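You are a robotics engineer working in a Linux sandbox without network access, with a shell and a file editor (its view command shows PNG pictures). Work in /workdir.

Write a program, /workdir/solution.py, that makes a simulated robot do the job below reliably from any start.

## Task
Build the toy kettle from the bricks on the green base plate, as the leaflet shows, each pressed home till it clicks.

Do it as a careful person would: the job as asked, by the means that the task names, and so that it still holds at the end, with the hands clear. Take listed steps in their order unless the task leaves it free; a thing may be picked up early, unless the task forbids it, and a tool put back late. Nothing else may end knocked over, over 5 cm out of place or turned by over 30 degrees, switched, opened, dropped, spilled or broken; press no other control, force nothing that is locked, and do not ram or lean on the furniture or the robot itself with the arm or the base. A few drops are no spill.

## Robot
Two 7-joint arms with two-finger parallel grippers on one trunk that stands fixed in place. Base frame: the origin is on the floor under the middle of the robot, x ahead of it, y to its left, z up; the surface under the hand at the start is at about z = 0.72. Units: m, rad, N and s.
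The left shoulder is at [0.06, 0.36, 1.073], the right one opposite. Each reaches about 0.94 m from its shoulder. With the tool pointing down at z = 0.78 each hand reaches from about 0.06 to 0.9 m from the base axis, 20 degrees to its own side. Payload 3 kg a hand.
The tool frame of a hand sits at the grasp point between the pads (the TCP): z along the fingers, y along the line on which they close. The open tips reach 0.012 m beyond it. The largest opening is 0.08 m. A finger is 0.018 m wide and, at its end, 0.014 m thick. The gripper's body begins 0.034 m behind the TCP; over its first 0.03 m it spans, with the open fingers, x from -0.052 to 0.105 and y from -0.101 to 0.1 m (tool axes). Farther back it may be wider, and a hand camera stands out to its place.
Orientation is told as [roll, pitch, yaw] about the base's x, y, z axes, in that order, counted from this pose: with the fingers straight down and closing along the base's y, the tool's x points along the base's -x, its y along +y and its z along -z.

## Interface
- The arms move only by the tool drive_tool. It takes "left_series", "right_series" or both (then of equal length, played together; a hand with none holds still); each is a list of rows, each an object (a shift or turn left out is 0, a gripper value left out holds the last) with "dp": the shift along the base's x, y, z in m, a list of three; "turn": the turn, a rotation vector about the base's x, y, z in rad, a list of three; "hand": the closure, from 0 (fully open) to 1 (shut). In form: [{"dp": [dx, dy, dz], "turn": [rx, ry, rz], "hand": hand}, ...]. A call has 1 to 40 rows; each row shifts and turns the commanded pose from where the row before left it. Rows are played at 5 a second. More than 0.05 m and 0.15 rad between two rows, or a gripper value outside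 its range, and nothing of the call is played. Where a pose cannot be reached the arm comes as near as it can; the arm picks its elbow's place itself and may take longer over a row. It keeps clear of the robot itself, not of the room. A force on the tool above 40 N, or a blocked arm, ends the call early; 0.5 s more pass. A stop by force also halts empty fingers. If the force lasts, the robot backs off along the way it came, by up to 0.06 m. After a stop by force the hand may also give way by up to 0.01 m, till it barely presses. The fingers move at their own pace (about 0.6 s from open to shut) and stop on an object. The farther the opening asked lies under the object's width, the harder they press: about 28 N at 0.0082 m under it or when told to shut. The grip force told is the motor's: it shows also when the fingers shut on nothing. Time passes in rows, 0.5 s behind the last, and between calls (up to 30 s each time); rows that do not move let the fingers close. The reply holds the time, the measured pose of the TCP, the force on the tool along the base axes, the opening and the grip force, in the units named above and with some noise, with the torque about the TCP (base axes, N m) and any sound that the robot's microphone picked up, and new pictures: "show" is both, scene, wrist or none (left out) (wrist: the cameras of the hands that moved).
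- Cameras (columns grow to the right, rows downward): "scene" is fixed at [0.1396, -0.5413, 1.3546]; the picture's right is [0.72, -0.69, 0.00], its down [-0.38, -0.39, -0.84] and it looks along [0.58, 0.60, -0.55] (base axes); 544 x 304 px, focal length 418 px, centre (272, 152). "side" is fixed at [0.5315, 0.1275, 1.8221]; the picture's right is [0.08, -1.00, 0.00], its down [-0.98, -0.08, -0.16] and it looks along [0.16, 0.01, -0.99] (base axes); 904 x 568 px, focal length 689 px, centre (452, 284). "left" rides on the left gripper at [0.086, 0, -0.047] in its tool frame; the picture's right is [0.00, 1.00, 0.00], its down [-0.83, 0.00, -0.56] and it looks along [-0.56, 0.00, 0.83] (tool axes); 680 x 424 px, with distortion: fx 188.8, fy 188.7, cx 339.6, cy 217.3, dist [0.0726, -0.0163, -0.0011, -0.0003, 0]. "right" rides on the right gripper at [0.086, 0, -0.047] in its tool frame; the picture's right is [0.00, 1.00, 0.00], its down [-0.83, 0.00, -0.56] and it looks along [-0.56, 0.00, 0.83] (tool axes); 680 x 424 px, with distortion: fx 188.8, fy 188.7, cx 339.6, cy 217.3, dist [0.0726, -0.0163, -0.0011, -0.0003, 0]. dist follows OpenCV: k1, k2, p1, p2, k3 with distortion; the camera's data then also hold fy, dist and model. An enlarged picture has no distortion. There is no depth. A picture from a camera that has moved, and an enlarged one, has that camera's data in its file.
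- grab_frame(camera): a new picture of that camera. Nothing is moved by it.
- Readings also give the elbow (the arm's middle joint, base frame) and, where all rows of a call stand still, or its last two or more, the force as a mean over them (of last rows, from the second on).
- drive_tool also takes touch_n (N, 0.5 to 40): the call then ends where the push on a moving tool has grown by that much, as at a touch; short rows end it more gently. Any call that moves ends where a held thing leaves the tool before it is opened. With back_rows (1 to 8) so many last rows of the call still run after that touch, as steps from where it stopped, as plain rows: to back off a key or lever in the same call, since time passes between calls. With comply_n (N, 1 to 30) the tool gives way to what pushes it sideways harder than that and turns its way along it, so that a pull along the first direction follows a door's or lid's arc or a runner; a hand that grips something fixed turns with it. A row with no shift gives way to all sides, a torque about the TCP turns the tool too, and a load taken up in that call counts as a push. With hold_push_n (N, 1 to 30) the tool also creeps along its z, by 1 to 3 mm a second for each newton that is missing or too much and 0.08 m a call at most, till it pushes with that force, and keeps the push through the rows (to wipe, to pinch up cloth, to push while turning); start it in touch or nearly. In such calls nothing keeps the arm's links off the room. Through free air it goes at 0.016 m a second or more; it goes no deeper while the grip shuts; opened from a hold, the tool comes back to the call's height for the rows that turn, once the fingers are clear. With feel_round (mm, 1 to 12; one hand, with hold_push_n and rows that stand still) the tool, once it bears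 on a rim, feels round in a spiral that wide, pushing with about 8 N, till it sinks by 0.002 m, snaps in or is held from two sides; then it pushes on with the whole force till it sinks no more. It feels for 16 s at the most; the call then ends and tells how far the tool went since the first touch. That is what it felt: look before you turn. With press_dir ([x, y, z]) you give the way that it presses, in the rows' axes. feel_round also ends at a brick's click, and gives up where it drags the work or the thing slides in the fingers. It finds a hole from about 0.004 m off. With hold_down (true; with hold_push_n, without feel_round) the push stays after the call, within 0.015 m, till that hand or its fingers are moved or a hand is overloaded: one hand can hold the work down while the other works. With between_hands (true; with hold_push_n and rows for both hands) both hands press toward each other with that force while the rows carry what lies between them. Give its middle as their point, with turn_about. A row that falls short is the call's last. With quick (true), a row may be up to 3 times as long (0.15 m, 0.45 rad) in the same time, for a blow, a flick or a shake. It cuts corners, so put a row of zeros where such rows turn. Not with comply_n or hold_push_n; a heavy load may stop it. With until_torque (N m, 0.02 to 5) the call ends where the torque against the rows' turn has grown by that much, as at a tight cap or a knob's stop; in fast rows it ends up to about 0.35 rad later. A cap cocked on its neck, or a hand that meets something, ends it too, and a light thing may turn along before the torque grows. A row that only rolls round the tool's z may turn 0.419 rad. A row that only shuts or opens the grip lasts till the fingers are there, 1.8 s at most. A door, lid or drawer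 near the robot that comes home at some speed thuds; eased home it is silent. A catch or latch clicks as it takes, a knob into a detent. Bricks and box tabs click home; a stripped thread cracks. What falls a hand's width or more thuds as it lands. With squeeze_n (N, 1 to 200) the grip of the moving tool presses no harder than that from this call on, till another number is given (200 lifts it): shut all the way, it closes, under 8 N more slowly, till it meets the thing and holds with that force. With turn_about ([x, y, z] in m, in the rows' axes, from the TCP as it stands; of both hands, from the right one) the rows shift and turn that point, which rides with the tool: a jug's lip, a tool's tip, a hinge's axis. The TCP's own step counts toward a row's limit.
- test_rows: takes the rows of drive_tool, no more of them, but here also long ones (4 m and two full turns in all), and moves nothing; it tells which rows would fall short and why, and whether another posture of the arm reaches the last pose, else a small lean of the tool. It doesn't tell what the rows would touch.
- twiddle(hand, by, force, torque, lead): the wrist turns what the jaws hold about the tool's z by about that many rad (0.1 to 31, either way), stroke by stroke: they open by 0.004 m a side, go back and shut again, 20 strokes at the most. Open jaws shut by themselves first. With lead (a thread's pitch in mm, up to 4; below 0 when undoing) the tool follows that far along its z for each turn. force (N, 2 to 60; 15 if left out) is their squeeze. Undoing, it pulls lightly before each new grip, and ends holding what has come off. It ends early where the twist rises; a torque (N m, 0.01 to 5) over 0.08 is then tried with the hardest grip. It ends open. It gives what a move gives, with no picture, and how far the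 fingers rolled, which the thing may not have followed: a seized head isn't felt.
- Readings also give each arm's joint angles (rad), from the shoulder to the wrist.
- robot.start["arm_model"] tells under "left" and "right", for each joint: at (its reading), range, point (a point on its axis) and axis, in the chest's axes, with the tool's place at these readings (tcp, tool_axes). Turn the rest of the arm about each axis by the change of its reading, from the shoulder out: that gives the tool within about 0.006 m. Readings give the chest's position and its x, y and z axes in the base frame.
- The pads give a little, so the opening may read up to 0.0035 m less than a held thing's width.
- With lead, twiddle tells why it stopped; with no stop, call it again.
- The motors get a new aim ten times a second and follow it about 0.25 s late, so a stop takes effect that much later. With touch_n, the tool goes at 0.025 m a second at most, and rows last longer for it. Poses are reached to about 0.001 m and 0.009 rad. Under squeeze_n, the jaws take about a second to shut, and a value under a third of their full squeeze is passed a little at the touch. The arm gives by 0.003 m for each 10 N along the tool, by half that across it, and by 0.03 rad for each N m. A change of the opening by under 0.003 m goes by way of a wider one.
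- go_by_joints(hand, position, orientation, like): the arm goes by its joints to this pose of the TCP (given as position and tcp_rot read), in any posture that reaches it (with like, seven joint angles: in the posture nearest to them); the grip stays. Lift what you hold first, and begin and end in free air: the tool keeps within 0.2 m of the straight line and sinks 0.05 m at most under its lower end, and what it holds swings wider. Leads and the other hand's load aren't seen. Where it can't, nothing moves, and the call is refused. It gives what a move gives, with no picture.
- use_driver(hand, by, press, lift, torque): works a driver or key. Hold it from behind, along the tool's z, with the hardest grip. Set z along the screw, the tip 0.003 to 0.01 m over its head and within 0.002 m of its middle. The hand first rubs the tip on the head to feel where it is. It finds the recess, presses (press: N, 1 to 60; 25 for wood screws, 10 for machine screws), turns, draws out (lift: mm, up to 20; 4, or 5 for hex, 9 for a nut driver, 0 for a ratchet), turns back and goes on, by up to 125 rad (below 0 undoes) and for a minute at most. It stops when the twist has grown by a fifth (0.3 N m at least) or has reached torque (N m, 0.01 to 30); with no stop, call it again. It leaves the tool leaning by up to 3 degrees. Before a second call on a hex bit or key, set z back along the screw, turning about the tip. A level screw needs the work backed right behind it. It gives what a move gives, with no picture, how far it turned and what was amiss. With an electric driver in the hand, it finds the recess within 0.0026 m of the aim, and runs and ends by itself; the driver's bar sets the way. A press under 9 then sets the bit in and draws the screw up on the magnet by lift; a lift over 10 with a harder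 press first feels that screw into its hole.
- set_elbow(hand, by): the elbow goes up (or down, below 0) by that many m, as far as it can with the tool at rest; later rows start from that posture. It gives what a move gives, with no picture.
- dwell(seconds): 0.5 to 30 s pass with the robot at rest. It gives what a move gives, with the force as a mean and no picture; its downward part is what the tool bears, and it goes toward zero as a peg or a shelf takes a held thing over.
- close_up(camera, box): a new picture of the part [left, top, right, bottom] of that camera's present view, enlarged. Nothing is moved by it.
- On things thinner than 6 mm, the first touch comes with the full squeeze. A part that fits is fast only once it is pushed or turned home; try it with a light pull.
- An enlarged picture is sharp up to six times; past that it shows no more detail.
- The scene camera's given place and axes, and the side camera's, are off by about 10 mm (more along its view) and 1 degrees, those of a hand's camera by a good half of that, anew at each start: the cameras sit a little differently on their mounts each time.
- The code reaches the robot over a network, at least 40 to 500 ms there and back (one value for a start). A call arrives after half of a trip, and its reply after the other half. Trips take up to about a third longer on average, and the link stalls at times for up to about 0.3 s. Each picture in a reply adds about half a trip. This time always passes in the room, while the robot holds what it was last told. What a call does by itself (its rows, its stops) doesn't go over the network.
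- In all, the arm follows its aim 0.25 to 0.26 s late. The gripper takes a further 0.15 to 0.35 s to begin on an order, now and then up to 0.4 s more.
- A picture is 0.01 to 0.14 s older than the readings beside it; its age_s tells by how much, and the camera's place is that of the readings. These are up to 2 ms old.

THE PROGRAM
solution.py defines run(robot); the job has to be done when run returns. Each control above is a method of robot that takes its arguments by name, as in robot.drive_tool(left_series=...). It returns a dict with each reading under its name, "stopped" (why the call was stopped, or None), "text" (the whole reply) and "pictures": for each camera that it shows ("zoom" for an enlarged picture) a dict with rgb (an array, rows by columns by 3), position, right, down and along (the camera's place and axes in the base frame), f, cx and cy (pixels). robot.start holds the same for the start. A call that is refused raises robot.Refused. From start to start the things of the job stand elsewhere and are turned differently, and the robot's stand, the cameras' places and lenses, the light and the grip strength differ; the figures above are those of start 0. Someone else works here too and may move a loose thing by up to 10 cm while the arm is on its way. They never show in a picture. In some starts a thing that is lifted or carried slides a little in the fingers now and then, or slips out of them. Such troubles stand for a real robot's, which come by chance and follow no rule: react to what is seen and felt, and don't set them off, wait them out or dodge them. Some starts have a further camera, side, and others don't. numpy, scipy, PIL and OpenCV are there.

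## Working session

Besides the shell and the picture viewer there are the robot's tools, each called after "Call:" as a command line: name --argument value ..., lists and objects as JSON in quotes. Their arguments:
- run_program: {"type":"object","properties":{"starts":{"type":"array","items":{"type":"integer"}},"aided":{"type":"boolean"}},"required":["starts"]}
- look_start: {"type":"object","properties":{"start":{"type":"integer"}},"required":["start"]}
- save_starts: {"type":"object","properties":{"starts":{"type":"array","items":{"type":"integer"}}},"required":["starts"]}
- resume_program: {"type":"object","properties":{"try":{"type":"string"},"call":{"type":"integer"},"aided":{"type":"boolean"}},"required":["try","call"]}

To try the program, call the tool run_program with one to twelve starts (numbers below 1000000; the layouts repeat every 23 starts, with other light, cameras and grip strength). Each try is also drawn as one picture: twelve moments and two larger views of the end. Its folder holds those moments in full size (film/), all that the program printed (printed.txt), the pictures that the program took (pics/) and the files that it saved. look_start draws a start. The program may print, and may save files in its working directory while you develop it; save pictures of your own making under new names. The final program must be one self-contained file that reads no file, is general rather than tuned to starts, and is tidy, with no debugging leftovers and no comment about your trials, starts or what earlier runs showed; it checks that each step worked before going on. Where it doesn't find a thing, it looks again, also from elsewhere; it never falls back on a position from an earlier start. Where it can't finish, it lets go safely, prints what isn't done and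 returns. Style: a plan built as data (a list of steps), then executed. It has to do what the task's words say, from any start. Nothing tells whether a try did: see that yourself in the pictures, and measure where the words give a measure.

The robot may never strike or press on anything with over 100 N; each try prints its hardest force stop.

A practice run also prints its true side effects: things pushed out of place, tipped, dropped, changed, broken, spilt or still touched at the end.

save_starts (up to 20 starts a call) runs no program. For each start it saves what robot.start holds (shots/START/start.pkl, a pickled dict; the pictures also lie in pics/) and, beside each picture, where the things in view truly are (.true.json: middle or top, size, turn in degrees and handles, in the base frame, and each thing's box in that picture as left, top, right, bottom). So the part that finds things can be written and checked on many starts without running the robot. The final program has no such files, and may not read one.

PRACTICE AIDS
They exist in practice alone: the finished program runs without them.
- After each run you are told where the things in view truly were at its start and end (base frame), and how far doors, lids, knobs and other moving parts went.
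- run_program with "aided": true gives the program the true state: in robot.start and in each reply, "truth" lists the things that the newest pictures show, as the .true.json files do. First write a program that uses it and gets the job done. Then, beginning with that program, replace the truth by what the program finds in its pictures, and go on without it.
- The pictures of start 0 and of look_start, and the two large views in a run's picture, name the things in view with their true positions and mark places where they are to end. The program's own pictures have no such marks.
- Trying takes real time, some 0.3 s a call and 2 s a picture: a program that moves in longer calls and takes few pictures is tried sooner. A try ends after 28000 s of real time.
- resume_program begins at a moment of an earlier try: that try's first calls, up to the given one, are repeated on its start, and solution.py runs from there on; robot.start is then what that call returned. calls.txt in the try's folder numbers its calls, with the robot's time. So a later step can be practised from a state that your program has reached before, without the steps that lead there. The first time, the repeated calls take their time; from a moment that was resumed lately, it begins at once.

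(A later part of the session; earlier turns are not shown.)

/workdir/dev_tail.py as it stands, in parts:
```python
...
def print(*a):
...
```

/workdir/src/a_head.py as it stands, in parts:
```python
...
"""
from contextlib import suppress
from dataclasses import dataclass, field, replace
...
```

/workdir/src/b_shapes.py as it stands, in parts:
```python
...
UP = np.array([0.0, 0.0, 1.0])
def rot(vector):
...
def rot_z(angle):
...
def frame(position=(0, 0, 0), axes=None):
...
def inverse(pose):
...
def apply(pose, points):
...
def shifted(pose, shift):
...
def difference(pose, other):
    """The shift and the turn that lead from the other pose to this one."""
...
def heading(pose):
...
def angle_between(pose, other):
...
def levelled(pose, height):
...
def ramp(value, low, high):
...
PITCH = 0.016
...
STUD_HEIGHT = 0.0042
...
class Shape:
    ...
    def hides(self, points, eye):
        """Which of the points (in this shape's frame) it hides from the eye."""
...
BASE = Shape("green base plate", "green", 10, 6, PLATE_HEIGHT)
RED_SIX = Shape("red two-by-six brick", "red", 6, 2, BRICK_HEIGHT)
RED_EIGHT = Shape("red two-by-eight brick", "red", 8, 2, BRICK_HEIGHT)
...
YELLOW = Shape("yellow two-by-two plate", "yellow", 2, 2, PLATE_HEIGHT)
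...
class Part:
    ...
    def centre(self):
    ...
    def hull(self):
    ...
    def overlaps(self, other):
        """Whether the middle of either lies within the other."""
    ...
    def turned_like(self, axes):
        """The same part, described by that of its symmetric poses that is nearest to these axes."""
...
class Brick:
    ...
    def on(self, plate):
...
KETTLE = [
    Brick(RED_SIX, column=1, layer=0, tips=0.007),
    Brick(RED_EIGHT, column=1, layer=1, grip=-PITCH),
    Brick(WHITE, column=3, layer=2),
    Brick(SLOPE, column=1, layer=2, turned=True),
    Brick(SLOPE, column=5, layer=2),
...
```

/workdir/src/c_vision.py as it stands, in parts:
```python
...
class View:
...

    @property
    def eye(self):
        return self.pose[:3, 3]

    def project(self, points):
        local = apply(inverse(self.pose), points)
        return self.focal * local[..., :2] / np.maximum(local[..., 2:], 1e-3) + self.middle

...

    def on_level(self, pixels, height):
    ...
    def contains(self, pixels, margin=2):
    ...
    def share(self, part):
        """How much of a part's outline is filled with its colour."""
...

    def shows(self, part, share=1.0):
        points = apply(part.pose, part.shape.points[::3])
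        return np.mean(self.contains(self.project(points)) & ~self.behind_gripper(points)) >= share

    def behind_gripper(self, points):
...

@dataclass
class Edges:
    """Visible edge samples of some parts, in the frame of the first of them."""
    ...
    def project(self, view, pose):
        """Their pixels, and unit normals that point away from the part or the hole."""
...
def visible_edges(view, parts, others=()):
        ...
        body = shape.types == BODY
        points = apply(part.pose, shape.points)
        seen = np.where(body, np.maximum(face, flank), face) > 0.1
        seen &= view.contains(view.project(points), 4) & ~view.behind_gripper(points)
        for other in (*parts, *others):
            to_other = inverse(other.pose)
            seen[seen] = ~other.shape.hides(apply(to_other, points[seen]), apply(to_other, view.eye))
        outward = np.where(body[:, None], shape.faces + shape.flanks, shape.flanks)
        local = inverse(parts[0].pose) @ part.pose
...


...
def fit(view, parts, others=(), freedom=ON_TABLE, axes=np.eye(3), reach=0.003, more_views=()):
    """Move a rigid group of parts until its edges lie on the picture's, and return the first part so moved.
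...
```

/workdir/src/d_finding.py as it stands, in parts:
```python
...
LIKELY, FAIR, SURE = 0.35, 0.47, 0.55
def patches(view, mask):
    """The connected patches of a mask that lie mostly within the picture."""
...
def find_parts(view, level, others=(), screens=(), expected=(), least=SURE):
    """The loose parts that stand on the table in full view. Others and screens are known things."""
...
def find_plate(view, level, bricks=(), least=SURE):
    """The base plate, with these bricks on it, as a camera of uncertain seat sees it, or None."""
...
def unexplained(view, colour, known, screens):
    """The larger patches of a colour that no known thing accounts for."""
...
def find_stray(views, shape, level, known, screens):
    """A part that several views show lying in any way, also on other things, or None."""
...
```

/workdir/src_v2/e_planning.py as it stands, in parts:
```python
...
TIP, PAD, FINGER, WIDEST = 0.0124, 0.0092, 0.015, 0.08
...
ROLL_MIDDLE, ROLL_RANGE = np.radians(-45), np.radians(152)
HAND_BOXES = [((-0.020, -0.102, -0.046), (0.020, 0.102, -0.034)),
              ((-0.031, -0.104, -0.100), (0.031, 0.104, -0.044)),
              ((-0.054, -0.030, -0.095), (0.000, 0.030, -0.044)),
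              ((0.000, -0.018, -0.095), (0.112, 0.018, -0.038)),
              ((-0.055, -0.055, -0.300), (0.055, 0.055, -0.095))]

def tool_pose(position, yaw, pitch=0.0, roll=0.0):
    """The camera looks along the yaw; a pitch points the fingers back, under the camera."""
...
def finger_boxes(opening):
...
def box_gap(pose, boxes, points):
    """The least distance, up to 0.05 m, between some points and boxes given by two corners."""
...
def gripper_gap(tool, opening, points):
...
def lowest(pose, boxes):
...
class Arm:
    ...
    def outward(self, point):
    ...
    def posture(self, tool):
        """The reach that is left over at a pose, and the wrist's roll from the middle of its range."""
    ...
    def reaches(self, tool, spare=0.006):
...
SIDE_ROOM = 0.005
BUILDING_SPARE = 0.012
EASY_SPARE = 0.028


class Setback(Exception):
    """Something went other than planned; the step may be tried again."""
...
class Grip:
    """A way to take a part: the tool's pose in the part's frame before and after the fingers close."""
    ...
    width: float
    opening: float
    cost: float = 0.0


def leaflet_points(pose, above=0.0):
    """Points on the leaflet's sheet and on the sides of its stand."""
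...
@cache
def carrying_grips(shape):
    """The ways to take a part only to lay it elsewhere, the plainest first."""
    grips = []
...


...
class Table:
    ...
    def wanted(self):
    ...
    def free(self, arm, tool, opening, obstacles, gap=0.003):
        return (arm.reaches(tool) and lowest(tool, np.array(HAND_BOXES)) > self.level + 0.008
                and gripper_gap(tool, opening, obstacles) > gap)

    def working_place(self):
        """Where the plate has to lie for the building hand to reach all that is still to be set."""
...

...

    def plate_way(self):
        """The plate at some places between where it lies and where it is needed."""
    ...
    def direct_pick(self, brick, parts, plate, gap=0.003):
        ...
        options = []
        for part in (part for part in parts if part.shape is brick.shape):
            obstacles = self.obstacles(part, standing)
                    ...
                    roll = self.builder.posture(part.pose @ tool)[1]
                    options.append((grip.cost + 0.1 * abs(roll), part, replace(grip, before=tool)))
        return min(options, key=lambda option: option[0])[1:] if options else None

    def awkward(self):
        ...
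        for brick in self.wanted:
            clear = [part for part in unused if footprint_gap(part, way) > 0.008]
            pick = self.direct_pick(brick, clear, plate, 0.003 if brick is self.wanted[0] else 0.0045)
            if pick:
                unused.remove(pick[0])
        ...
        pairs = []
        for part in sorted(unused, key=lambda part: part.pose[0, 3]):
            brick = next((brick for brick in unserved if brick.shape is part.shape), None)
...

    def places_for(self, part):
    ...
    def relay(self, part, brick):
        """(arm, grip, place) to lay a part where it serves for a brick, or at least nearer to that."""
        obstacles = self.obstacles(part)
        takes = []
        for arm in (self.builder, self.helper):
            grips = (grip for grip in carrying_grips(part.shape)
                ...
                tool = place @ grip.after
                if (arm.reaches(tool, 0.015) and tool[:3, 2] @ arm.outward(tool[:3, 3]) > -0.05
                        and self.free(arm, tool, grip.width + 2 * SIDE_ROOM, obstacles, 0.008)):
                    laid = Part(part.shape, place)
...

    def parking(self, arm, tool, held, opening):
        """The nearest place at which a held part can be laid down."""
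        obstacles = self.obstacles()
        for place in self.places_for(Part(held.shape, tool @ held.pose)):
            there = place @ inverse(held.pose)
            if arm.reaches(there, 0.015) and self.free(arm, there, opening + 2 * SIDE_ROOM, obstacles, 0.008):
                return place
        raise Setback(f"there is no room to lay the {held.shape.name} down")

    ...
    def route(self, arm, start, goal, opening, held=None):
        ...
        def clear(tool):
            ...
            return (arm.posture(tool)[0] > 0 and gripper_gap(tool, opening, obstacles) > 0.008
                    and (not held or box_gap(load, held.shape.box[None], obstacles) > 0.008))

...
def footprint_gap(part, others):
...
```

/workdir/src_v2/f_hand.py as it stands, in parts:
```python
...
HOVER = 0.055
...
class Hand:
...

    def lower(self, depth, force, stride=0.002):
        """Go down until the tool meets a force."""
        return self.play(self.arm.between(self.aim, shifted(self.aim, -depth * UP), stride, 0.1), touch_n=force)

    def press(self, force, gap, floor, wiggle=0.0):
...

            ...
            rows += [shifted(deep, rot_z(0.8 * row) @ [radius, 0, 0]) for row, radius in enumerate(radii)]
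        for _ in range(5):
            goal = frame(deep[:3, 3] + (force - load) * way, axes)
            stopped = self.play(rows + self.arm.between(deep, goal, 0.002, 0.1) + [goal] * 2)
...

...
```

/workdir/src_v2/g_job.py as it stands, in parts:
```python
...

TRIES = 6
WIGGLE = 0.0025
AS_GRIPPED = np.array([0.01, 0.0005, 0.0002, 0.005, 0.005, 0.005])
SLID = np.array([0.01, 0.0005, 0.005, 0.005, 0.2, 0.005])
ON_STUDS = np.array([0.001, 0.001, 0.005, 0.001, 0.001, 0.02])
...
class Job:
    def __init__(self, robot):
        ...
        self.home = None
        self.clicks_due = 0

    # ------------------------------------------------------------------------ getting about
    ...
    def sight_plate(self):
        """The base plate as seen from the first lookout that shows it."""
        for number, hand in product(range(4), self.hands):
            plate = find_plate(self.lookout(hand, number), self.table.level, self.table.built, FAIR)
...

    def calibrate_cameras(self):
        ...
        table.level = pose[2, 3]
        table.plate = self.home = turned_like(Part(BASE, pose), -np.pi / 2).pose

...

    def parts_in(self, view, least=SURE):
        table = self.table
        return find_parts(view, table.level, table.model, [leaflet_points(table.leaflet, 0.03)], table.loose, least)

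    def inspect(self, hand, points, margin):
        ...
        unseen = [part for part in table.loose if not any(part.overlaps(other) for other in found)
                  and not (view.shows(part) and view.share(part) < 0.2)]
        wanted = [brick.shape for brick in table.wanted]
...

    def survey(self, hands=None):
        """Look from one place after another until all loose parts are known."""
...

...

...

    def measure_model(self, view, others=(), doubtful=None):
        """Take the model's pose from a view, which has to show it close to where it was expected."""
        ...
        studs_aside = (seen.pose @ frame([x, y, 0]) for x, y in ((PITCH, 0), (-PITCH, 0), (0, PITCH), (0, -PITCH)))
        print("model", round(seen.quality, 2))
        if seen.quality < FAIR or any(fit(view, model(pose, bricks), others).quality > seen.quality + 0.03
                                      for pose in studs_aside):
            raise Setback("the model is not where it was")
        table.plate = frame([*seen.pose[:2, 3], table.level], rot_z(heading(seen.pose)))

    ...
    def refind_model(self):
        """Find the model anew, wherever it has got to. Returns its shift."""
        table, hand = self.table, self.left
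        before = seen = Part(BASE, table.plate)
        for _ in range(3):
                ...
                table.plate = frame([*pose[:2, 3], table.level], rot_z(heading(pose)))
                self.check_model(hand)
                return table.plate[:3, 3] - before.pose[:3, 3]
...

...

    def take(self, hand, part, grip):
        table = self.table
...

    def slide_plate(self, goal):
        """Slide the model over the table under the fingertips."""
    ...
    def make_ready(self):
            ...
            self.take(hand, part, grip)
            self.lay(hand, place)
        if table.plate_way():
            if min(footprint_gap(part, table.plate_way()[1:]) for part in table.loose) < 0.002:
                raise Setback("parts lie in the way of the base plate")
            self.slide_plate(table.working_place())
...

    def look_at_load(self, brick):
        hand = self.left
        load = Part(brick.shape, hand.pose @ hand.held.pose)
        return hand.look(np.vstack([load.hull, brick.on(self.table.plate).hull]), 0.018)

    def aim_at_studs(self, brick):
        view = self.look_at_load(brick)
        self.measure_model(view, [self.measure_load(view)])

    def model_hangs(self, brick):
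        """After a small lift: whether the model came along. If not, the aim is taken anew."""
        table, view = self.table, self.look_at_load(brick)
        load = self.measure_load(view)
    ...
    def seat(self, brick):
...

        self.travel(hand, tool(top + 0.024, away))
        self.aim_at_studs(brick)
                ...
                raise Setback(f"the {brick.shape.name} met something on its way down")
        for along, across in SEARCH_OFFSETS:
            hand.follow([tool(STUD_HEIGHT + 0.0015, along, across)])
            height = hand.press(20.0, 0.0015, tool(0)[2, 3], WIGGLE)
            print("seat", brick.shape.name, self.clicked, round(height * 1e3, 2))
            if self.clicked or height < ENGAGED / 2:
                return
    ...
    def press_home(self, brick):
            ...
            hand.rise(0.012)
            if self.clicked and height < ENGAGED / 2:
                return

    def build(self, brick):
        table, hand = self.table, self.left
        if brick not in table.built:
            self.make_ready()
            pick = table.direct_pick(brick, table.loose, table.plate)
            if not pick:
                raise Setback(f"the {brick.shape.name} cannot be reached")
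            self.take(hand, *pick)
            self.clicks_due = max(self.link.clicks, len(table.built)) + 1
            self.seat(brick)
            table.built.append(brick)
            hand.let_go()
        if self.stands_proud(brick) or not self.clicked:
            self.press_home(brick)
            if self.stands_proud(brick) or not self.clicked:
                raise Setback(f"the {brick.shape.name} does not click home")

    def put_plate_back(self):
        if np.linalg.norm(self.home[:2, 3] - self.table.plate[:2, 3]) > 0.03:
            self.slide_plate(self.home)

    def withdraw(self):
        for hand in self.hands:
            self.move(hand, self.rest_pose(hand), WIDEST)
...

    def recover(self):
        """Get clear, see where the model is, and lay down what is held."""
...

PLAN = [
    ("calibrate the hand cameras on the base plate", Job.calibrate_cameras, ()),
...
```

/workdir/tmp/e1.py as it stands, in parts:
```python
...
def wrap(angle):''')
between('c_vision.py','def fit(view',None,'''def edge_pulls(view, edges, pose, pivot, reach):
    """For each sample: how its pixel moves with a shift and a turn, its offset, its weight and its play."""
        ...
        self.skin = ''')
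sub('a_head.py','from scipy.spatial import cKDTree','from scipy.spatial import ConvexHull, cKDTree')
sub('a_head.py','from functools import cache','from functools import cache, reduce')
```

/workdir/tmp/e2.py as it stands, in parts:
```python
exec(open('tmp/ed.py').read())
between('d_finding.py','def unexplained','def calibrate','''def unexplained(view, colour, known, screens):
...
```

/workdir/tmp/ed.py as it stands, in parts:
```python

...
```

View /workdir/tmp/g.png

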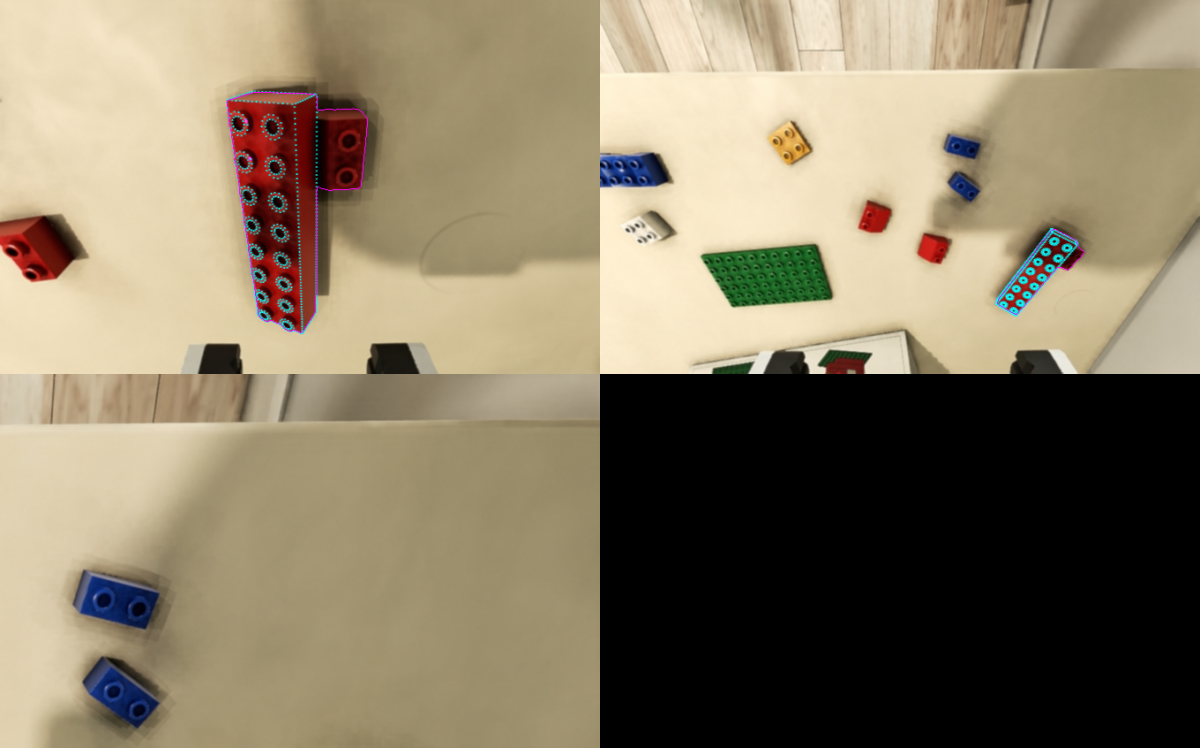

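```bash
cd /workdir && cat > tmp/e3.py <<'P'
exec(open('tmp/ed.py').read())
# ---- vision
sub('c_vision.py','''    def shows(self, part, share=1.0):
        points = apply(part.pose, part.shape.points[::3])
        return np.mean(self.contains(self.project(points)) & ~self.behind_gripper(points)) >= share
''','''    def shows(self, part, share, others=()):
        return np.mean(self.in_sight(apply(part.pose, part.shape.points[::3]), others)) >= share

    def in_sight(self, points, others):
        seen = self.contains(self.project(points), 4) & ~self.behind_gripper(points)
        for other in others:
            to_other = inverse(other.pose)
            seen[seen] = ~other.shape.hides(apply(to_other, points[seen]), apply(to_other, self.eye))
        return seen
''')
sub('c_vision.py','''        points = apply(part.pose, shape.points)
        seen = np.where(body, np.maximum(face, flank), face) > 0.1
        seen &= view.contains(view.project(points), 4) & ~view.behind_gripper(points)
        for other in (*parts, *others):
            to_other = inverse(other.pose)
            seen[seen] = ~other.shape.hides(apply(to_other, points[seen]), apply(to_other, view.eye))
''','''        seen = np.where(body, np.maximum(face, flank), face) > 0.1
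        seen[seen] = view.in_sight(apply(part.pose, shape.points[seen]), (*parts, *others))
''')
# ---- planning
sub('e_planning.py','''    opening: float
    cost: float = 0.0
''','''    opening: float
    cost: float = 0.0
    face: int = 0       # which of the part's faces is down
''')
sub('e_planning.py','''EASY_SPARE = 0.028
''','''EASY_SPARE = 0.028
STEEPEST = (-20, 44)    # the pitches, in degrees, at which the gripper's body still clears the table
LIES = rot(np.pi * np.array([(0, 0, 0), (0.5, 0, 0), (-0.5, 0, 0), (0, 0.5, 0), (0, -0.5, 0), (1, 0, 0)]))
''')
between('e_planning.py','@cache\ndef carrying_grips','@dataclass\nclass Table','''@cache
def carrying_grips(shape, face=0, stray=False):
    """The ways to take a part that lies on some face only to lay it elsewhere, the plainest first."""
    *half, height = np.abs(LIES[face] @ np.ptp(shape.box, axis=0)) * [0.5, 0.5, 1]
    lying = frame(shape.box.mean(axis=0) - height / 2 * LIES[face][2], LIES[face].T)
    long, thin = max(half) > 2 * PITCH, height < 0.012
    pitches = (*STEEPEST[not stray:], -12, 0, 12, 20, 28, 36)
    skews = (0,) if long else (0, -15, 15, -28, 28)
    rolls = (0,) if thin or face else (0, -10, 10, -18, 18)
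    lifts = [lift for lift in (0, 0.002, 0.006, 0.01) if lift < height - 0.008] if stray else (0,)
    grips = []
    for quarter in range(4):
        along, width = half[quarter % 2], 2 * half[1 - quarter % 2]
        room = max(along - 0.006 - 0.006 * long, 0.0)
        slides = np.linspace(-room, room, 7 if long else 3 if room > 0.005 else 1)
        on_toe = shape.sloped and abs((LIES[face].T @ rot_z(quarter * np.pi / 2))[0, 1]) > 0.5
        for slide, pitch, skew, roll in product(slides, pitches, skews, rolls):
            tilts, turn = np.radians([pitch, roll]), np.radians(skew)
            extent = width * np.cos(turn) + 2 * along * abs(np.sin(turn)) + height * abs(np.sin(tilts[1]))
            opening = extent + 2 * SIDE_ROOM
            if opening > WIDEST or (roll and skew):
                continue
            yaws = quarter * np.pi / 2 + np.array([turn, 0])
            poses = [tool_pose(rot_z(yaw) @ [slide, 0, 0], yaw, *tilts) for yaw in yaws]
            rise = (0.0015 if thin or on_toe or roll else 0.003) - lowest(poses[0], finger_boxes(opening))
            cost = abs(pitch) / 12 + abs(skew) / 9 + abs(roll) / 3 + 1.5 * abs(slide) / max(along, 0.01) + 2 * on_toe
            for lift in lifts[:2 if on_toe or roll else None]:
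                before, after = (lying @ shifted(pose, (rise + lift) * UP) for pose in poses)
                grips.append(Grip(before, after, width, opening, cost + 100 * lift, face))
    return sorted(grips, key=lambda grip: grip.cost)


def righted(shape, grip):
    """The pose, over a place at the origin, in which a part held so is let go: as upright as it can be made."""
    if not grip.face:
        return np.eye(4)
    poses = [frame(axes=LIES[grip.face])]
    poses += [tool_pose((0, 0, 0), 0, np.radians(pitch)) @ inverse(grip.after) for pitch in STEEPEST]
    pose = max(poses, key=lambda pose: round(pose[2, 2], 3))
    tool, part = pose @ grip.after, Part(shape, pose)
    floor = min(part.hull[:, 2].min(), lowest(tool, finger_boxes(grip.width)), lowest(tool, HAND_BOXES) - 0.009)
    return shifted(pose, -np.r_[part.centre[:2], floor])


''')
sub('e_planning.py','''HAND_BOXES = [((-0.020, -0.102, -0.046), (0.020, 0.102, -0.034)),
              ((-0.031, -0.104, -0.100), (0.031, 0.104, -0.044)),
              ((-0.054, -0.030, -0.095), (0.000, 0.030, -0.044)),
              ((0.000, -0.018, -0.095), (0.112, 0.018, -0.038)),
              ((-0.055, -0.055, -0.300), (0.055, 0.055, -0.095))]''','''HAND_BOXES = np.array([((-0.020, -0.102, -0.046), (0.020, 0.102, -0.034)),
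                       ((-0.031, -0.104, -0.100), (0.031, 0.104, -0.044)),
                       ((-0.054, -0.030, -0.095), (0.000, 0.030, -0.044)),
                       ((0.000, -0.018, -0.095), (0.112, 0.018, -0.038)),
                       ((-0.055, -0.055, -0.300), (0.055, 0.055, -0.095))])''')
sub('e_planning.py','lowest(tool, np.array(HAND_BOXES))','lowest(tool, HAND_BOXES)')
sub('e_planning.py','''    @property
    def model(self):''','''    @property
    def missing(self):
        """The shapes of which fewer are known than are wanted."""
        return list(Counter(brick.shape for brick in self.wanted) - Counter(part.shape for part in self.loose))

    @property
    def model(self):''')
sub('a_head.py','from contextlib','from collections import Counter\nfrom contextlib')
sub('e_planning.py','''        for part in (part for part in parts if part.shape is brick.shape):''','''        for part in (part for part in parts if part.shape is brick.shape and part.pose[2, 2] > 0.996):''')
sub('e_planning.py','''                    options.append((grip.cost + 0.1 * abs(roll), part, replace(grip, before=tool)))''',
'''                    swing = angle_between(part.pose @ tool, brick.on(plate).pose @ grip.after)
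                    cost = grip.cost + 0.1 * abs(roll) + part.stray * (swing - 1)
                    options.append((cost, part, replace(grip, before=tool)))''')
sub('e_planning.py','''            clear = [part for part in unused if footprint_gap(part, way) > 0.008]
            pick = self.direct_pick(brick, clear, plate, 0.003 if brick is self.wanted[0] else 0.0045)
''','''            due = brick is self.wanted[0]
            clear = [part for part in unused if footprint_gap(part, way) > 0.008 and (due or not part.stray)]
            pick = self.direct_pick(brick, clear, plate, 0.003 if due else 0.0045)
''')
sub('e_planning.py','''        for part in sorted(unused, key=lambda part: part.pose[0, 3]):''','''        for part in sorted(unused, key=lambda part: -part.centre[2] if part.stray else part.pose[0, 3]):''')
sub('e_planning.py','''        obstacles = self.obstacles(part)
        takes = []
''','''        if part.stray:
            return self.rescue(part)
        obstacles = self.obstacles(part)
        takes = []
''')
sub('e_planning.py','''                if (arm.reaches(tool, 0.015) and tool[:3, 2] @ arm.outward(tool[:3, 3]) > -0.05
                        and self.free(arm, tool, grip.width + 2 * SIDE_ROOM, obstacles, 0.008)):''','''                if self.can_lay(arm, tool, grip.width, obstacles):''')
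sub('e_planning.py','''    def working_place(self):''','''    def can_lay(self, arm, tool, width, obstacles):
        return (arm.reaches(tool, 0.015) and tool[:3, 2] @ arm.outward(tool[:3, 3]) > -0.05
                and self.free(arm, tool, width + 2 * SIDE_ROOM, obstacles, 0.008))

    def working_place(self):''')
sub('e_planning.py','''    def parking(self''','''    def rescue(self, part):
        """(arm, grip, place) to take a stray part from where it lies and stand it on the open table."""
        shape, obstacles = part.shape, self.obstacles(part)
        face = int(np.argmax(LIES[:, 2] @ part.pose[2, :3]))
        up = part.pose[:3, :3] @ LIES[face][2]
        takes = []
        for grip in carrying_grips(shape, face, True):
            tool = part.pose @ grip.before
            arms = [arm for arm in (self.builder, self.helper) if arm.reaches(tool)]
            if arms and tool[2, 2] < -0.6 and lowest(tool, finger_boxes(grip.opening)) > self.level and all(
                    self.free(arms[0], shifted(tool, step * up), grip.opening, obstacles, gap)
                    for step, gap in ((0, 0.001), (0.002, 0.002), (0.012, 0.002), (0.024, 0.002))):
                tight = 1 - ramp(gripper_gap(shifted(tool, 0.003 * up), grip.opening, obstacles), 0.002, 0.005)
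                pose = righted(shape, grip)
                cost = grip.cost + 3 * tight + 12 * np.arccos(np.clip(pose[2, 2], -1, 1))
                takes += [(cost + 0.5 * (arm is self.helper), arm, grip, pose) for arm in arms]
        places = [place for place in self.places_for(part) if place[0, 3] > self.edge + 0.05
                  and self.builder.posture(place @ tool_pose([0, 0, TIP], 0))[0] > 0.03] if takes else []
        for (_, arm, grip, pose), place in product(sorted(takes, key=lambda take: take[0])[:20], places):
            if self.can_lay(arm, place @ pose @ grip.after, grip.width, obstacles):
                return arm, grip, place @ pose
        return None

    def parking(self''')
sub('e_planning.py','''        for place in self.places_for(Part(held.shape, tool @ held.pose)):
            there = place @ inverse(held.pose)
            if arm.reaches(there, 0.015) and self.free(arm, there, opening + 2 * SIDE_ROOM, obstacles, 0.008):
                return place
''','''        load = Part(held.shape, tool @ held.pose)
        pose = righted(held.shape, Grip(None, inverse(held.pose), opening, opening, face=face_down(load)))
        for place in self.places_for(load):
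            there = place @ pose @ inverse(held.pose)
            if arm.reaches(there, 0.015) and self.free(arm, there, opening + 2 * SIDE_ROOM, obstacles, 0.008):
                return place @ pose
''')
sub('e_planning.py','''        face = int(np.argmax(LIES[:, 2] @ part.pose[2, :3]))
''','''        face = face_down(part)
''')
sub('e_planning.py','''def righted(shape, grip):
    """The pose, over a place at the origin, in which a part held so is let go: as upright as it can be made."""
    if not grip.face:
        return np.eye(4)
    poses = [frame(axes=LIES[grip.face])]
    poses += [tool_pose((0, 0, 0), 0, np.radians(pitch)) @ inverse(grip.after) for pitch in STEEPEST]
    pose = max(poses, key=lambda pose: round(pose[2, 2], 3))
    tool, part = pose @ grip.after, Part(shape, pose)
    floor = min(part.hull[:, 2].min(), lowest(tool, finger_boxes(grip.width)), lowest(tool, HAND_BOXES) - 0.009)
    return shifted(pose, -np.r_[part.centre[:2], floor])
''','''def face_down(part):
    return int(np.argmax(LIES[:, 2] @ part.pose[2, :3]))


def righted(part, hold, width):
    """The pose over the origin, as upright as it can be, in which to let go a part that has the tool at hold."""
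    face = face_down(part)
    poses = [frame(axes=LIES[face])]
    poses += [tool_pose((0, 0, 0), 0, np.radians(pitch)) @ inverse(hold) for pitch in STEEPEST if face]
    part = Part(part.shape, max(poses, key=lambda pose: round(pose[2, 2], 3)))
    tool = part.pose @ hold
    floor = min(part.hull[:, 2].min(), lowest(tool, finger_boxes(width)), lowest(tool, HAND_BOXES) - 0.009)
    return shifted(part.pose, -np.r_[part.centre[:2], floor])
''')
sub('e_planning.py','pose = righted(shape, grip)','pose = righted(part, grip.after, grip.width)')
sub('e_planning.py','righted(held.shape, Grip(None, inverse(held.pose), opening, opening, face=face_down(load)))','righted(load, inverse(held.pose), opening)')
sub('e_planning.py','''    face: int = 0       # which of the part's faces is down
''','')
sub('e_planning.py','cost + 100 * lift, face))','cost + 100 * lift))')
sub('e_planning.py','''        shape, obstacles = part.shape, self.obstacles(part)
        face = face_down(part)
        up = part.pose[:3, :3] @ LIES[face][2]
        takes = []
        for grip in carrying_grips(shape, face, True):''','''        obstacles, up = self.obstacles(part), top_side(part)
        takes = []
        for grip in carrying_grips(part.shape, face_down(part), True):''')
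sub('e_planning.py','''def righted(''','''def top_side(part):
    return part.pose[:3, :3] @ LIES[face_down(part)][2]


def righted(''')
sub('e_planning.py','''held.shape.box[None], obstacles) > 0.008))''','''held.shape.box[None], obstacles) > 0.012))''')
# ---- hand
sub('f_hand.py','''    def lower(self, depth, force, stride=0.002):
        """Go down until the tool meets a force."""
        return self.play(self.arm.between(self.aim, shifted(self.aim, -depth * UP), stride, 0.1), touch_n=force)''',
'''    def lower(self, depth, force, stride=0.002, up=UP):
        """Go down until the tool meets a force."""
        return self.play(self.arm.between(self.aim, shifted(self.aim, -depth * up), stride, 0.1), touch_n=force)''')
sub('f_hand.py','''        for _ in range(5):
            goal = frame(deep[:3, 3] + (force - load) * way, axes)''','''        for _ in range(6):
            goal = frame(deep[:3, 3] + 0.85 * (force - load) * way, axes)''')
# ---- job
G='g_job.py'
sub(G,'TRIES = 6','TRIES = 8')
sub(G,'''        self.clicks_due = 0
''','''        self.clicks_due = {}
''')
sub(G,'''        for number, hand in product(range(4), self.hands):''','''        for number, hand in product(range(4), [hand for hand in self.hands if not hand.held]):''')
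sub(G,'turned_like(Part(BASE, pose), -np.pi / 2).pose','Part(BASE, pose).turned_like(SPOUT_RIGHT).pose')
sub(G,'WIGGLE = 0.0025\n','WIGGLE = 0.0025\nSPOUT_RIGHT = rot_z(-np.pi / 2)\n')
sub(G,'''    def parts_in(self, view, least=SURE):
        table = self.table
        return find_parts(view, table.level, table.model, [leaflet_points(table.leaflet, 0.03)], table.loose, least)
''','''    @property
    def screens(self):
        return [leaflet_points(self.table.leaflet, 0.03)]

    def parts_in(self, view, least=SURE):
        return find_parts(view, self.table.level, self.table.model, self.screens, self.table.loose, least)
''')
sub(G,'not (view.shows(part) and view.share(part) < 0.2)]','not (view.shows(part, 0.9, table.model) and view.share(part) < 0.2)]')
between(G,'    def survey(self','    def measure_model','''    def scan(self, number, thorough):
        """Look for missing parts from one lookout of each hand."""
        table = self.table
        for hand in self.hands:
            if not table.missing:
                return
            for hint in self.parts_in(self.lookout(hand, number), LIKELY):
                if not any(hint.shape is part.shape and hint.overlaps(part) for part in table.loose):
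                    self.inspect(hand, hint.hull, 0.03)
            middle = LOOKOUTS[hand.side][number][1]
            for x, y in product((0.84, 0.74, 0.64), middle + np.array([0, -0.13, 0.13])):
                if thorough and table.missing:
                    self.inspect(hand, patch_of_table(x, y, table.level + 0.01, 0.07, 0.085), 0.0)

    def suspect_places(self, shape, number):
        """Where a part may have fallen: where its colour shows with no known cause, and on the model."""
        table = self.table
        spots = []
        for hand in self.hands:
            view = self.lookout(hand, number)
            mask = unexplained(view, shape.colour, table.model + table.loose, self.screens)
            for patch in patches(view, mask) if shape.colour != "white" else ():
                spot = view.on_level(np.argwhere(patch).mean(axis=0)[::-1], table.level + 0.012)
                if (table.edge < spot[0] < 1.0 and abs(spot[1]) < 0.65
                        and all(np.linalg.norm(spot - other) > 0.04 for other in spots)):
                    spots.append(spot)
        places = [patch_of_table(*spot, *[shape.half[0]] * 2) for spot in spots[:3]]
        on_model = not spots or min(np.linalg.norm(spot - table.plate[:3, 3]) for spot in spots) < 0.12
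        places.insert(0 if on_model else len(places), np.vstack([part.hull for part in table.model]))
        return places

    def search_fallen(self, number):
        """Look from all round for missing parts that lie askew or on other things."""
        table = self.table
        for shape in table.missing:
            for points in self.suspect_places(shape, number):
                middle = (points.min(axis=0) + points.max(axis=0)) / 2
                hand = self.left if middle[1] > -0.05 else self.right
                views = []
                for yaw in np.radians(np.array([60, -5, -70, -135]) - 20 * number) * hand.arm.sign:
                    tool = hand.facing(middle, 0.23, yaw, np.radians(-12))
                    if table.free(hand.arm, tool, WIDEST, table.obstacles(), 0.03):
                        self.travel(hand, tool, WIDEST)
                        views.append(hand.look(points, 0.04))
                stray = find_stray(views, shape, table.level, table.model + table.loose, self.screens)
                if stray:
                    table.loose.append(stray)
                    break

    def survey(self):
        """Look from one place after another until all loose parts are known."""
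        self.scan(0, thorough=False)
        for number in range(4):
            self.scan(number, thorough=True)
            if number < 2:
                self.search_fallen(number)
        if self.table.missing:
            raise Setback(f"the {self.table.missing[0].name} is nowhere to be seen")

''')
sub(G,'''        print("model", round(seen.quality, 2))
        if seen.quality < FAIR or any(fit(view, model(pose, bricks), others).quality > seen.quality + 0.03
                                      for pose in studs_aside):''','''        print("model", round(seen.quality, 2))
        if seen.quality < FAIR or any(fit(view, model(pose, bricks), others).evidence > seen.evidence + 20
                                      for pose in studs_aside):''')
sub(G,'frame([*seen.pose[:2, 3], table.level], rot_z(heading(seen.pose)))','levelled(seen.pose, table.level)')
between(G,'        table, hand = self.table, self.left\n        before = seen','                self.check_model(hand)','''        table, hand = self.table, self.right if self.left.held else self.left
        before = seen = Part(BASE, table.plate)
        for _ in range(3):
            yaw = heading(seen.turned_like(rot_z(-hand.arm.sign * np.pi / 2)).pose)
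            self.travel(hand, hand.facing(seen.centre, 0.24, yaw))
            seen = find_plate(hand.look(seen.hull, 0.06), table.level, table.built, FAIR)
            if seen:
                table.plate = levelled((seen if table.built else seen.turned_like(SPOUT_RIGHT)).pose, table.level)
''')
between(G,'    def take(self','    def slide_plate','''    def look_again(self, hand, part):
        """The part as a close look shows it now, or None if it is gone."""
        found = self.inspect(hand, part.hull, 0.035)
        found = [seen for seen in found if seen.shape is part.shape and seen.overlaps(part)]
        if found or (part.stray and part in self.table.loose):
            return found[0] if found else part
        self.table.loose = [other for other in self.table.loose if other is not part]
        return None

    def take(self, hand, part, grip):
        table, name = self.table, part.shape.name
        self.travel(hand, shifted(part.pose @ grip.before, HOVER * UP), grip.opening)
        seen = self.look_again(hand, part)
        if not seen:
            raise Setback(f"the {name} is not where it was")
        pose = seen.turned_like(part.pose[:3, :3]).pose
        tool, up = pose @ grip.before, top_side(seen)
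        if (angle_between(pose, part.pose) > 0.2 or hand.arm.posture(tool)[0] < 0.002
                or gripper_gap(tool, grip.opening, table.obstacles(seen)) < 0.0005):
            raise Setback(f"the {name} lies otherwise than it seemed")
        above = np.ptp(seen.hull @ up) + 0.004
        hand.follow([shifted(tool, above * up)])
        landed = hand.lower(above, 5.0, 0.004, up)
        table.loose.remove(seen)
        if landed:
            if hand.pose[2, 3] > tool[2, 3] + 0.004:
                raise Setback(f"the fingers landed on something at the {name}")
            hand.rise(0.001)
        hand.set_fingers(0.0)
        if not grip.width - 0.005 < hand.opening < grip.width + 0.004:
            raise Setback(f"the fingers missed the {name}")
        miss = apply(inverse(hand.pose), tool[:3, 3]) * [1, 0, 1]
        hand.held = Part(part.shape, frame(miss) @ inverse(grip.after))

    def lay(self, hand, place):
        """Lay the held part on the table. If it is then not seen there, the next survey finds it."""
        laid = Part(hand.held.shape, place)
        self.travel(hand, shifted(place @ inverse(hand.held.pose), 0.034 * UP))
        self.inspect(hand, laid.hull, 0.02)
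        if footprint_gap(laid, self.table.loose) < 0.004:
            raise Setback("the place for the part is no longer free")
        hand.lower(0.034 + 0.004, 3.0, 0.003)
        hand.let_go()
        if place[2, 2] > 0.99:
            self.table.loose.append(laid)
        self.look_again(hand, laid)

''')
sub(G,'''            self.lay(hand, place)
        if table.plate_way():''','''            self.lay(hand, place)
        if any(part.stray and footprint_gap(part, table.model) < 0.01 for part, _ in table.awkward()):
            raise Setback("a fallen part cannot be taken off the model")
        if table.plate_way():''')
sub(G,'''    def look_at_load(self, brick):
        hand = self.left
        load = Part(brick.shape, hand.pose @ hand.held.pose)
        return hand.look(np.vstack([load.hull, brick.on(self.table.plate).hull]), 0.018)

    def aim_at_studs(self, brick):
        view = self.look_at_load(brick)
''','''    def look_at_load(self, *parts):
        hand = self.left
        load = Part(hand.held.shape, hand.pose @ hand.held.pose)
        return hand.look(np.vstack([part.hull for part in (load, *parts)]), 0.018)

    def aim_at(self, *parts):
        view = self.look_at_load(*parts)
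''')
sub(G,'self.table, self.look_at_load(brick)','self.table, self.look_at_load(brick.on(self.table.plate))')
between(G,'        self.travel(hand, tool(top + 0.024, away))','        for along, across in SEARCH','''        if np.linalg.norm(difference(hand.aim, tool(ENGAGED)) * [1, 1, 1, 0.03, 0.03, 0.03]) > 0.004:
            self.travel(hand, tool(top + 0.024, away))
            self.aim_at(*table.model)
            hand.follow([tool(above, away)])
            self.aim_at(brick.on(table.plate))
            if beside:
                hand.follow([tool(above, away)])
                if hand.lower(above - STUD_HEIGHT - 0.003, 3.0, 0.004):
                    raise Setback(f"the {brick.shape.name} met something on its way down")
''')
sub(G,'''    @property
    def clicked(self):
        return self.link.clicks >= self.clicks_due
''','''    def clicked(self, brick):
        return self.link.clicks >= self.clicks_due[brick]
''')
s=open('src/'+G).read(); s=s.replace('self.clicked,','self.clicked(brick),').replace('self.clicked or','self.clicked(brick) or').replace('self.clicked and','self.clicked(brick) and'); open('src/'+G,'w').write(s)
between(G,'    def build(self','    def put_plate_back','''    def build(self, brick):
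        table, hand = self.table, self.left
        if brick not in table.built:
            self.make_ready()
            pick = table.direct_pick(brick, table.loose, table.plate)
            if not pick:
                raise Setback(f"the {brick.shape.name} cannot be reached")
            self.take(hand, *pick)
            self.clicks_due.setdefault(brick, max(self.link.clicks, len(table.built)) + 1)
            self.seat(brick)
            table.built.append(brick)
            hand.let_go()
        if not self.stands_proud(brick) and self.clicked(brick):
            return
        self.press_home(brick)
        if self.stands_proud(brick):
            table.built.remove(brick)
            table.loose.append(Part(brick.shape, shifted(brick.on(table.plate).pose, ENGAGED * UP), stray=True))
            raise Setback(f"the {brick.shape.name} does not go down")
        if not self.clicked(brick):
            raise Setback(f"the {brick.shape.name} does not click")

''')
between(G,'    def recover(self','PLAN = [','''    def get_clear(self):
        for hand in self.hands:
            if hand.pose[2, 3] < self.table.level + 0.12:
                if hand.held:
                    hand.rise(HOVER)
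                else:
                    hand.let_go()

    def empty_hands(self):
        for hand in self.hands:
            if hand.held:
                self.lay(hand, self.table.parking(hand.arm, hand.aim, hand.held, hand.opening))

    def recover(self):
        """Get clear, see where the model is, and lay down what is held."""
        self.get_clear()
        if self.table.plate is not None:
            jump = self.refind_model()
            if np.linalg.norm(jump) > 0.03:
                self.home = shifted(self.home, jump)
        self.empty_hands()

    def give_up(self):
        for action in (self.get_clear, self.empty_hands):
            with suppress(Setback):
                action()
        for hand in self.hands:
            with suppress(Setback):
                if hand.held:
                    hand.lower(hand.pose[2, 3] - self.table.level, 3.0, 0.004)
                    hand.let_go()
                self.move(hand, self.rest_pose(hand), WIDEST)


''')
P
python tmp/e3.py && grep -n "turned_like\|\.clicked" src/*.py | cut -c1-150; cat tmp/t6.py; cat shots/0/pics/*scene*.true.json | head -30
```

```text
src/b_shapes.py:185:    def turned_like(self, axes):
src/d_finding.py:208:                angle_between(guess.turned_like(other.pose[:3, :3]).pose, other.pose) > 0.2 for other in guesses):
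src/d_finding.py:239:        plate = plate.turned_like(guess[:3, :3])
src/g_job.py:85:        table.plate = self.home = Part(BASE, pose).turned_like(SPOUT_RIGHT).pose
src/g_job.py:204:            yaw = heading(seen.turned_like(rot_z(-hand.arm.sign * np.pi / 2)).pose)
src/g_job.py:208:                table.plate = levelled((seen if table.built else seen.turned_like(SPOUT_RIGHT)).pose, table.level)
src/g_job.py:231:        pose = seen.turned_like(part.pose[:3, :3]).pose
src/g_job.py:373:            print("seat", brick.shape.name, self.clicked(brick), round(height * 1e3, 2))
src/g_job.py:374:            if self.clicked(brick) or height < ENGAGED / 2:
src/g_job.py:413:            print("home", brick.shape.name, self.clicked(brick), round(height * 1e3, 2))
src/g_job.py:415:            if self.clicked(brick) and height < ENGAGED / 2:
src/g_job.py:430:        if not self.stands_proud(brick) and self.clicked(brick):
src/g_job.py:437:        if not self.clicked(brick):
exec(open('/workdir/tmp/vis.py').read())
D=load()
def table(s):
    tr=truth(s,D.get(s)); T=[true_part(t) for t in tr if 'leaflet' not in t['name'] and shape_of(t['name'])]
    t=Table(Arm('left',np.array([.06,.36,1.073])),Arm('right',np.array([.06,-.36,1.073])),edge=0.58)
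    t.plate=turned_like([p for p in T if p.shape is BASE][0],-np.pi/2).pose; t.loose=[p for p in T if p.shape is not BASE]
    l=[x for x in tr if 'leaflet' in x['name']]
    L=frame([*l[0]['centre'][:2],0.72],rot_z(np.radians(l[0]['yaw'])))@frame([0,-.0995,0]) if l else frame([.93,.05,.72],rot_z(-np.pi/2))
    t.leaflet=L; t.fixed=leaflet_points(L); return t
def gdesc(g):
    sw,y=swing_and_yaw(g.before); return f"c{g.cost:.1f}" if g.cost else ''
if __name__=='__main__':
  for s in [int(a) for a in sys.argv[1:]] or range(23):
    t=table(s); t0=time.time(); msg=[]
    for b in KETTLE:
        for _ in range(14):
            plan=next(((p,r) for p,br in t.awkward() for r in [t.relay(p,br)] if r),None)
            if not plan: break
            p,(arm,g,place)=plan
            msg.append(f"{arm.side[0].upper()}:{p.shape.name.split()[0][0]}{p.shape.name.split()[1][-5:]}{gdesc(g)}"); p.pose=place
        w=t.working_place(); d=np.linalg.norm(w-t.plate)
        if d>0: msg.append(f'drag{d*1e3:.0f}'+('!!' if min(footprint_gap(p,t.plate_way()) for p in t.loose)<0.004 else '')); t.plate=w
        pk=t.direct_pick(b,t.loose,t.plate)
        if not pk: msg.append('FAIL '+b.shape.name); break
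        t.loose.remove(pk[0]); t.built.append(b); msg.append('.' if pk[1].cost==0 else '*')
    print(s,f'{time.time()-t0:.0f}s',' '.join(msg).replace('. ','.'))
{"time_s": 0.0, "things": [{"name": "green base plate", "centre": [0.742, 0.093, 0.725], "size": [0.16, 0.096, 0.011], "yaw": -98.0, "tilt": 0, "foot_top_z": [0.72, 0.731], "box": [235, 150, 301, 194]}, {"name": "red two-by-six brick", "centre": [0.798, -0.287, 0.732], "size": [0.096, 0.032, 0.023], "yaw": -96.0, "tilt": 0, "foot_top_z": [0.72, 0.743], "box": [387, 216, 436, 254]}, {"name": "red two-by-eight brick", "centre": [0.769, 0.264, 0.732], "size": [0.128, 0.032, 0.023], "yaw": -79.0, "tilt": 0, "foot_top_z": [0.72, 0.743], "box": [212, 127, 254, 152]}, {"name": "white two-by-two brick", "centre": [0.856, -0.145, 0.732], "size": [0.032, 0.032, 0.023], "yaw": 112.0, "tilt": 0, "foot_top_z": [0.72, 0.743], "box": [362, 183, 379, 200]}, {"name": "red two-by-two sloped brick", "centre": [0.778, 0.471, 0.732], "size": [0.032, 0.032, 0.023], "yaw": -94.0, "tilt": 0, "foot_top_z": [0.72, 0.743], "box": [186, 107, 200, 119]}, {"name": "red two-by-two sloped brick", "centre": [0.855, 0.261, 0.732], "size": [0.032, 0.032, 0.023], "yaw": 124.0, "tilt": 0, "foot_top_z": [0.72, 0.743], "box": [249, 128, 262, 135]}, {"name": "red two-by-two sloped brick", "centre": [0.848, 0.336, 0.732], "size": [0.032, 0.032, 0.023], "yaw": -83.0, "tilt": 0, "foot_top_z": [0.72, 0.743], "box": [230, 115, 245, 127]}, {"name": "yellow two-by-two building plate", "centre": [0.792, -0.166, 0.725], "size": [0.032, 0.032, 0.011], "yaw": -67.0, "tilt": 0, "foot_top_z": [0.72, 0.731], "box": [353, 203, 370, 217]}, {"name": "blue one-by-two brick", "centre": [0.633, 0.334, 0.732], "size": [0.032, 0.016, 0.023], "yaw": 84.0, "tilt": 0, "foot_top_z":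 [0.72, 0.743], "box": [172, 141, 183, 154]}, {"name": "blue one-by-two brick", "centre": [0.614, 0.421, 0.732], "size": [0.032, 0.016, 0.023], "yaw": 73.0, "tilt": 0, "foot_top_z": [0.72, 0.743], "box": [151, 132, 160, 144]}, {"name": "blue two-by-four arch brick", "centre": [0.763, -0.081, 0.732], "size": [0.064, 0.032, 0.023], "yaw": -54.0, "tilt": 0, "foot_top_z": [0.72, 0.743], "box": [310, 187, 339, 205]}, {"name": "yellow two-by-two building plate", "centre": [0.679, 0.292, 0.725], "size": [0.032, 0.032, 0.011], "yaw": 86.0, "tilt": 0, "foot_top_z": [0.72, 0.731], "box": [193, 144, 209, 154]}]}
```

```bash
cd /workdir && sed -i 's/turned_like(\[p for p in T if p.shape is BASE\]\[0\],-np.pi\/2)/[p for p in T if p.shape is BASE][0].turned_like(SPOUT_RIGHT)/' tmp/t6.py && cat > tmp/t21.py <<'P'
exec(open('/workdir/tmp/t6.py').read().split("if __name__")[0])
rng=np.random.default_rng(int(sys.argv[1])); from collections import Counter
res=Counter()
for n in range(int(sys.argv[2])):
    t=table(int(rng.integers(23))); k=int(rng.integers(11)); t.plate=t.working_place()
    for b in KETTLE[:k]:
        t.loose.remove(next(p for p in t.loose if p.shape is b.shape)); t.built.append(b)
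    b=KETTLE[k]; t.loose.remove(next(p for p in t.loose if p.shape is b.shape))
    t.loose=[p for p in t.loose if footprint_gap(p,t.model)>0.01]
    face=0 if rng.random()<.5 else int(rng.integers(1,6))
    if (b.shape in(RED_SIX,RED_EIGHT,YELLOW)) : face=0
    pose=frame(t.plate[:3,3]+[rng.uniform(-.08,.08),rng.uniform(-.1,.1),0.2],rot_z(rng.uniform(0,7))@LIES[face])
    p=Part(b.shape,pose,stray=True)
    while p.hull[:,2].min()>0.7205 and box_gap(p.pose,p.shape.box[None],t.obstacles())>0.0003: p.pose=shifted(p.pose,-0.0003*UP)
    t.loose.append(p); t0=time.time(); aw=t.awkward()
    if not any(q is p for q,_ in aw): res['direct']+=1; continue
    r=t.rescue(p); dt=time.time()-t0
    tilt=np.degrees(np.arccos(np.clip(r[2][2,2],-1,1))) if r else None
    res[(face>0,'none' if not r else 'ok' if tilt<47 else 'part')]+=1
    if not r or (tilt>35 and face<5) or dt>8: print(k,b.shape.name,face,apply(inverse(t.plate),p.centre)*1e3,round(np.degrees(heading(inverse(t.plate)@p.pose))),tilt and round(tilt),f'{dt:.1f}s')
print(res)
P
(python tmp/t6.py > tmp/t6.out 2>&1 &) ; timeout 550 python tmp/t21.py 0 120; cat tmp/t6.out
```

```text
7 blue one-by-two brick 1 [-25.38 -71.88  16.1 ] 174 58 2.6s
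10 blue arch brick 4 [-57.77 -52.03  42.5 ] -169 90 2.9s
8 blue one-by-two brick 3 [-18.57 -69.1    8.  ] 90 70 2.4s
9 yellow two-by-two plate 0 [-7.67 66.34 16.  ] -42 None 0.3s
4 red sloped brick 4 [-32.41 106.1   16.1 ] -120 46 2.3s
10 blue arch brick 3 [-71.94  46.44  42.5 ] -92 58 2.2s
9 yellow two-by-two plate 0 [31.27 78.99  5.5 ] 158 None 0.2s
6 red sloped brick 4 [101.3    4.46  16.1 ] -153 58 0.9s
10 blue arch brick 2 [  2.24 -46.4   26.6 ] -45 66 2.5s
8 blue one-by-two brick 4 [-4.3  48.99 18.5 ] -85 None 0.8s
10 blue arch brick 2 [28.4  51.19 26.6 ] -94 None 0.9s
9 yellow two-by-two plate 0 [-0.19 70.52  5.5 ] 50 None 0.2s
6 red sloped brick 3 [48.33 74.56 16.1 ] 156 90 0.9s
10 blue arch brick 0 [25.19 58.6  22.4 ] 17 None 0.8s
5 yellow two-by-two plate 0 [68.18 37.93 16.  ] 68 None 0.2s
Counter({(False, 'ok'): 37, 'direct': 35, (True, 'part'): 24, (True, 'ok'): 17, (False, 'none'): 5, (True, 'none'): 2})
0 2s R:barch R:yy-two R:ry-six L:rlopedc1.0 R:wy-twoc1.0 ...........
1 1s R:ry-six R:yy-two R:wy-two R:barchc3.9 L:rlopedc5.0 ...........
2 2s L:barch R:wy-two R:ry-sixc3.3 L:rlopedc2.7 L:rlopedc7.6 drag52 ...........
3 2s R:ry-six R:barch L:rloped R:wy-twoc1.0 L:rlopedc2.7 L:rlopedc3.7 drag68 ...........
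4 2s R:ry-six L:by-twoc0.3 R:wy-two R:barchc3.0 L:rlopedc3.7 L:rlopedc5.3 ...........
5 1s R:ry-six R:wy-twoc0.9 L:rlopedc1.0 L:rlopedc6.7 drag68 ...........
6 2s L:by-two L:rlopedc0.9 R:wy-two R:ry-six L:rlopedc3.0 L:rlopedc4.3 drag72 ...........
7 1s R:barch R:ry-six R:wy-twoc1.0 L:rlopedc0.9 ...........
8 2s L:barch R:ry-sixc0.4 L:rloped L:rloped R:wy-twoc3.9 L:rlopedc6.0 drag52 ...........
9 2s R:yy-two L:yy-two R:barch R:ry-six R:wy-two drag32 ...........
10 1s R:ry-six R:wy-two L:rlopedc0.9 L:rlopedc3.0 drag76 ...........
11 2s R:yy-two R:barch R:ry-six R:wy-twoc1.7 L:rlopedc5.7 drag52 ...........
12 2s R:ry-six R:yy-two L:barch L:rloped R:wy-twoc1.0 L:barch L:reightc6.0 drag60 ...........
13 1s R:barch R:ry-sixc0.7 R:wy-twoc4.7 L:rlopedc4.3 ......* ....
14 1s R:ry-six R:barch R:wy-two L:rlopedc3.0 ...........
15 1s R:barch R:ry-six L:rlopedc2.7 R:wy-twoc3.7 L:rlopedc5.0 drag32 ...........
16 1s R:ry-six R:barch R:wy-twoc1.0 L:rlopedc2.3 ...........
17 2s R:ry-six L:by-two R:barch R:wy-two L:rlopedc3.3 drag32 ...........
18 1s R:yy-two R:wy-two R:ry-six L:rlopedc1.9 L:rlopedc5.3 ...........
19 1s R:ry-six R:barch R:wy-twoc2.3 L:rlopedc5.9 drag52 ...........
20 2s L:barch R:yy-two R:wy-two R:ry-six L:rlopedc3.6 L:rlopedc7.6 drag36 ...........
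21 2s L:rlopedc0.9 R:barch R:ry-six L:rlopedc2.7 R:wy-twoc1.7 drag32 ...........
22 1s R:yy-two R:barch R:ry-six L:rlopedc0.9 R:wy-twoc1.7 L:rlopedc11.3 ...........
```

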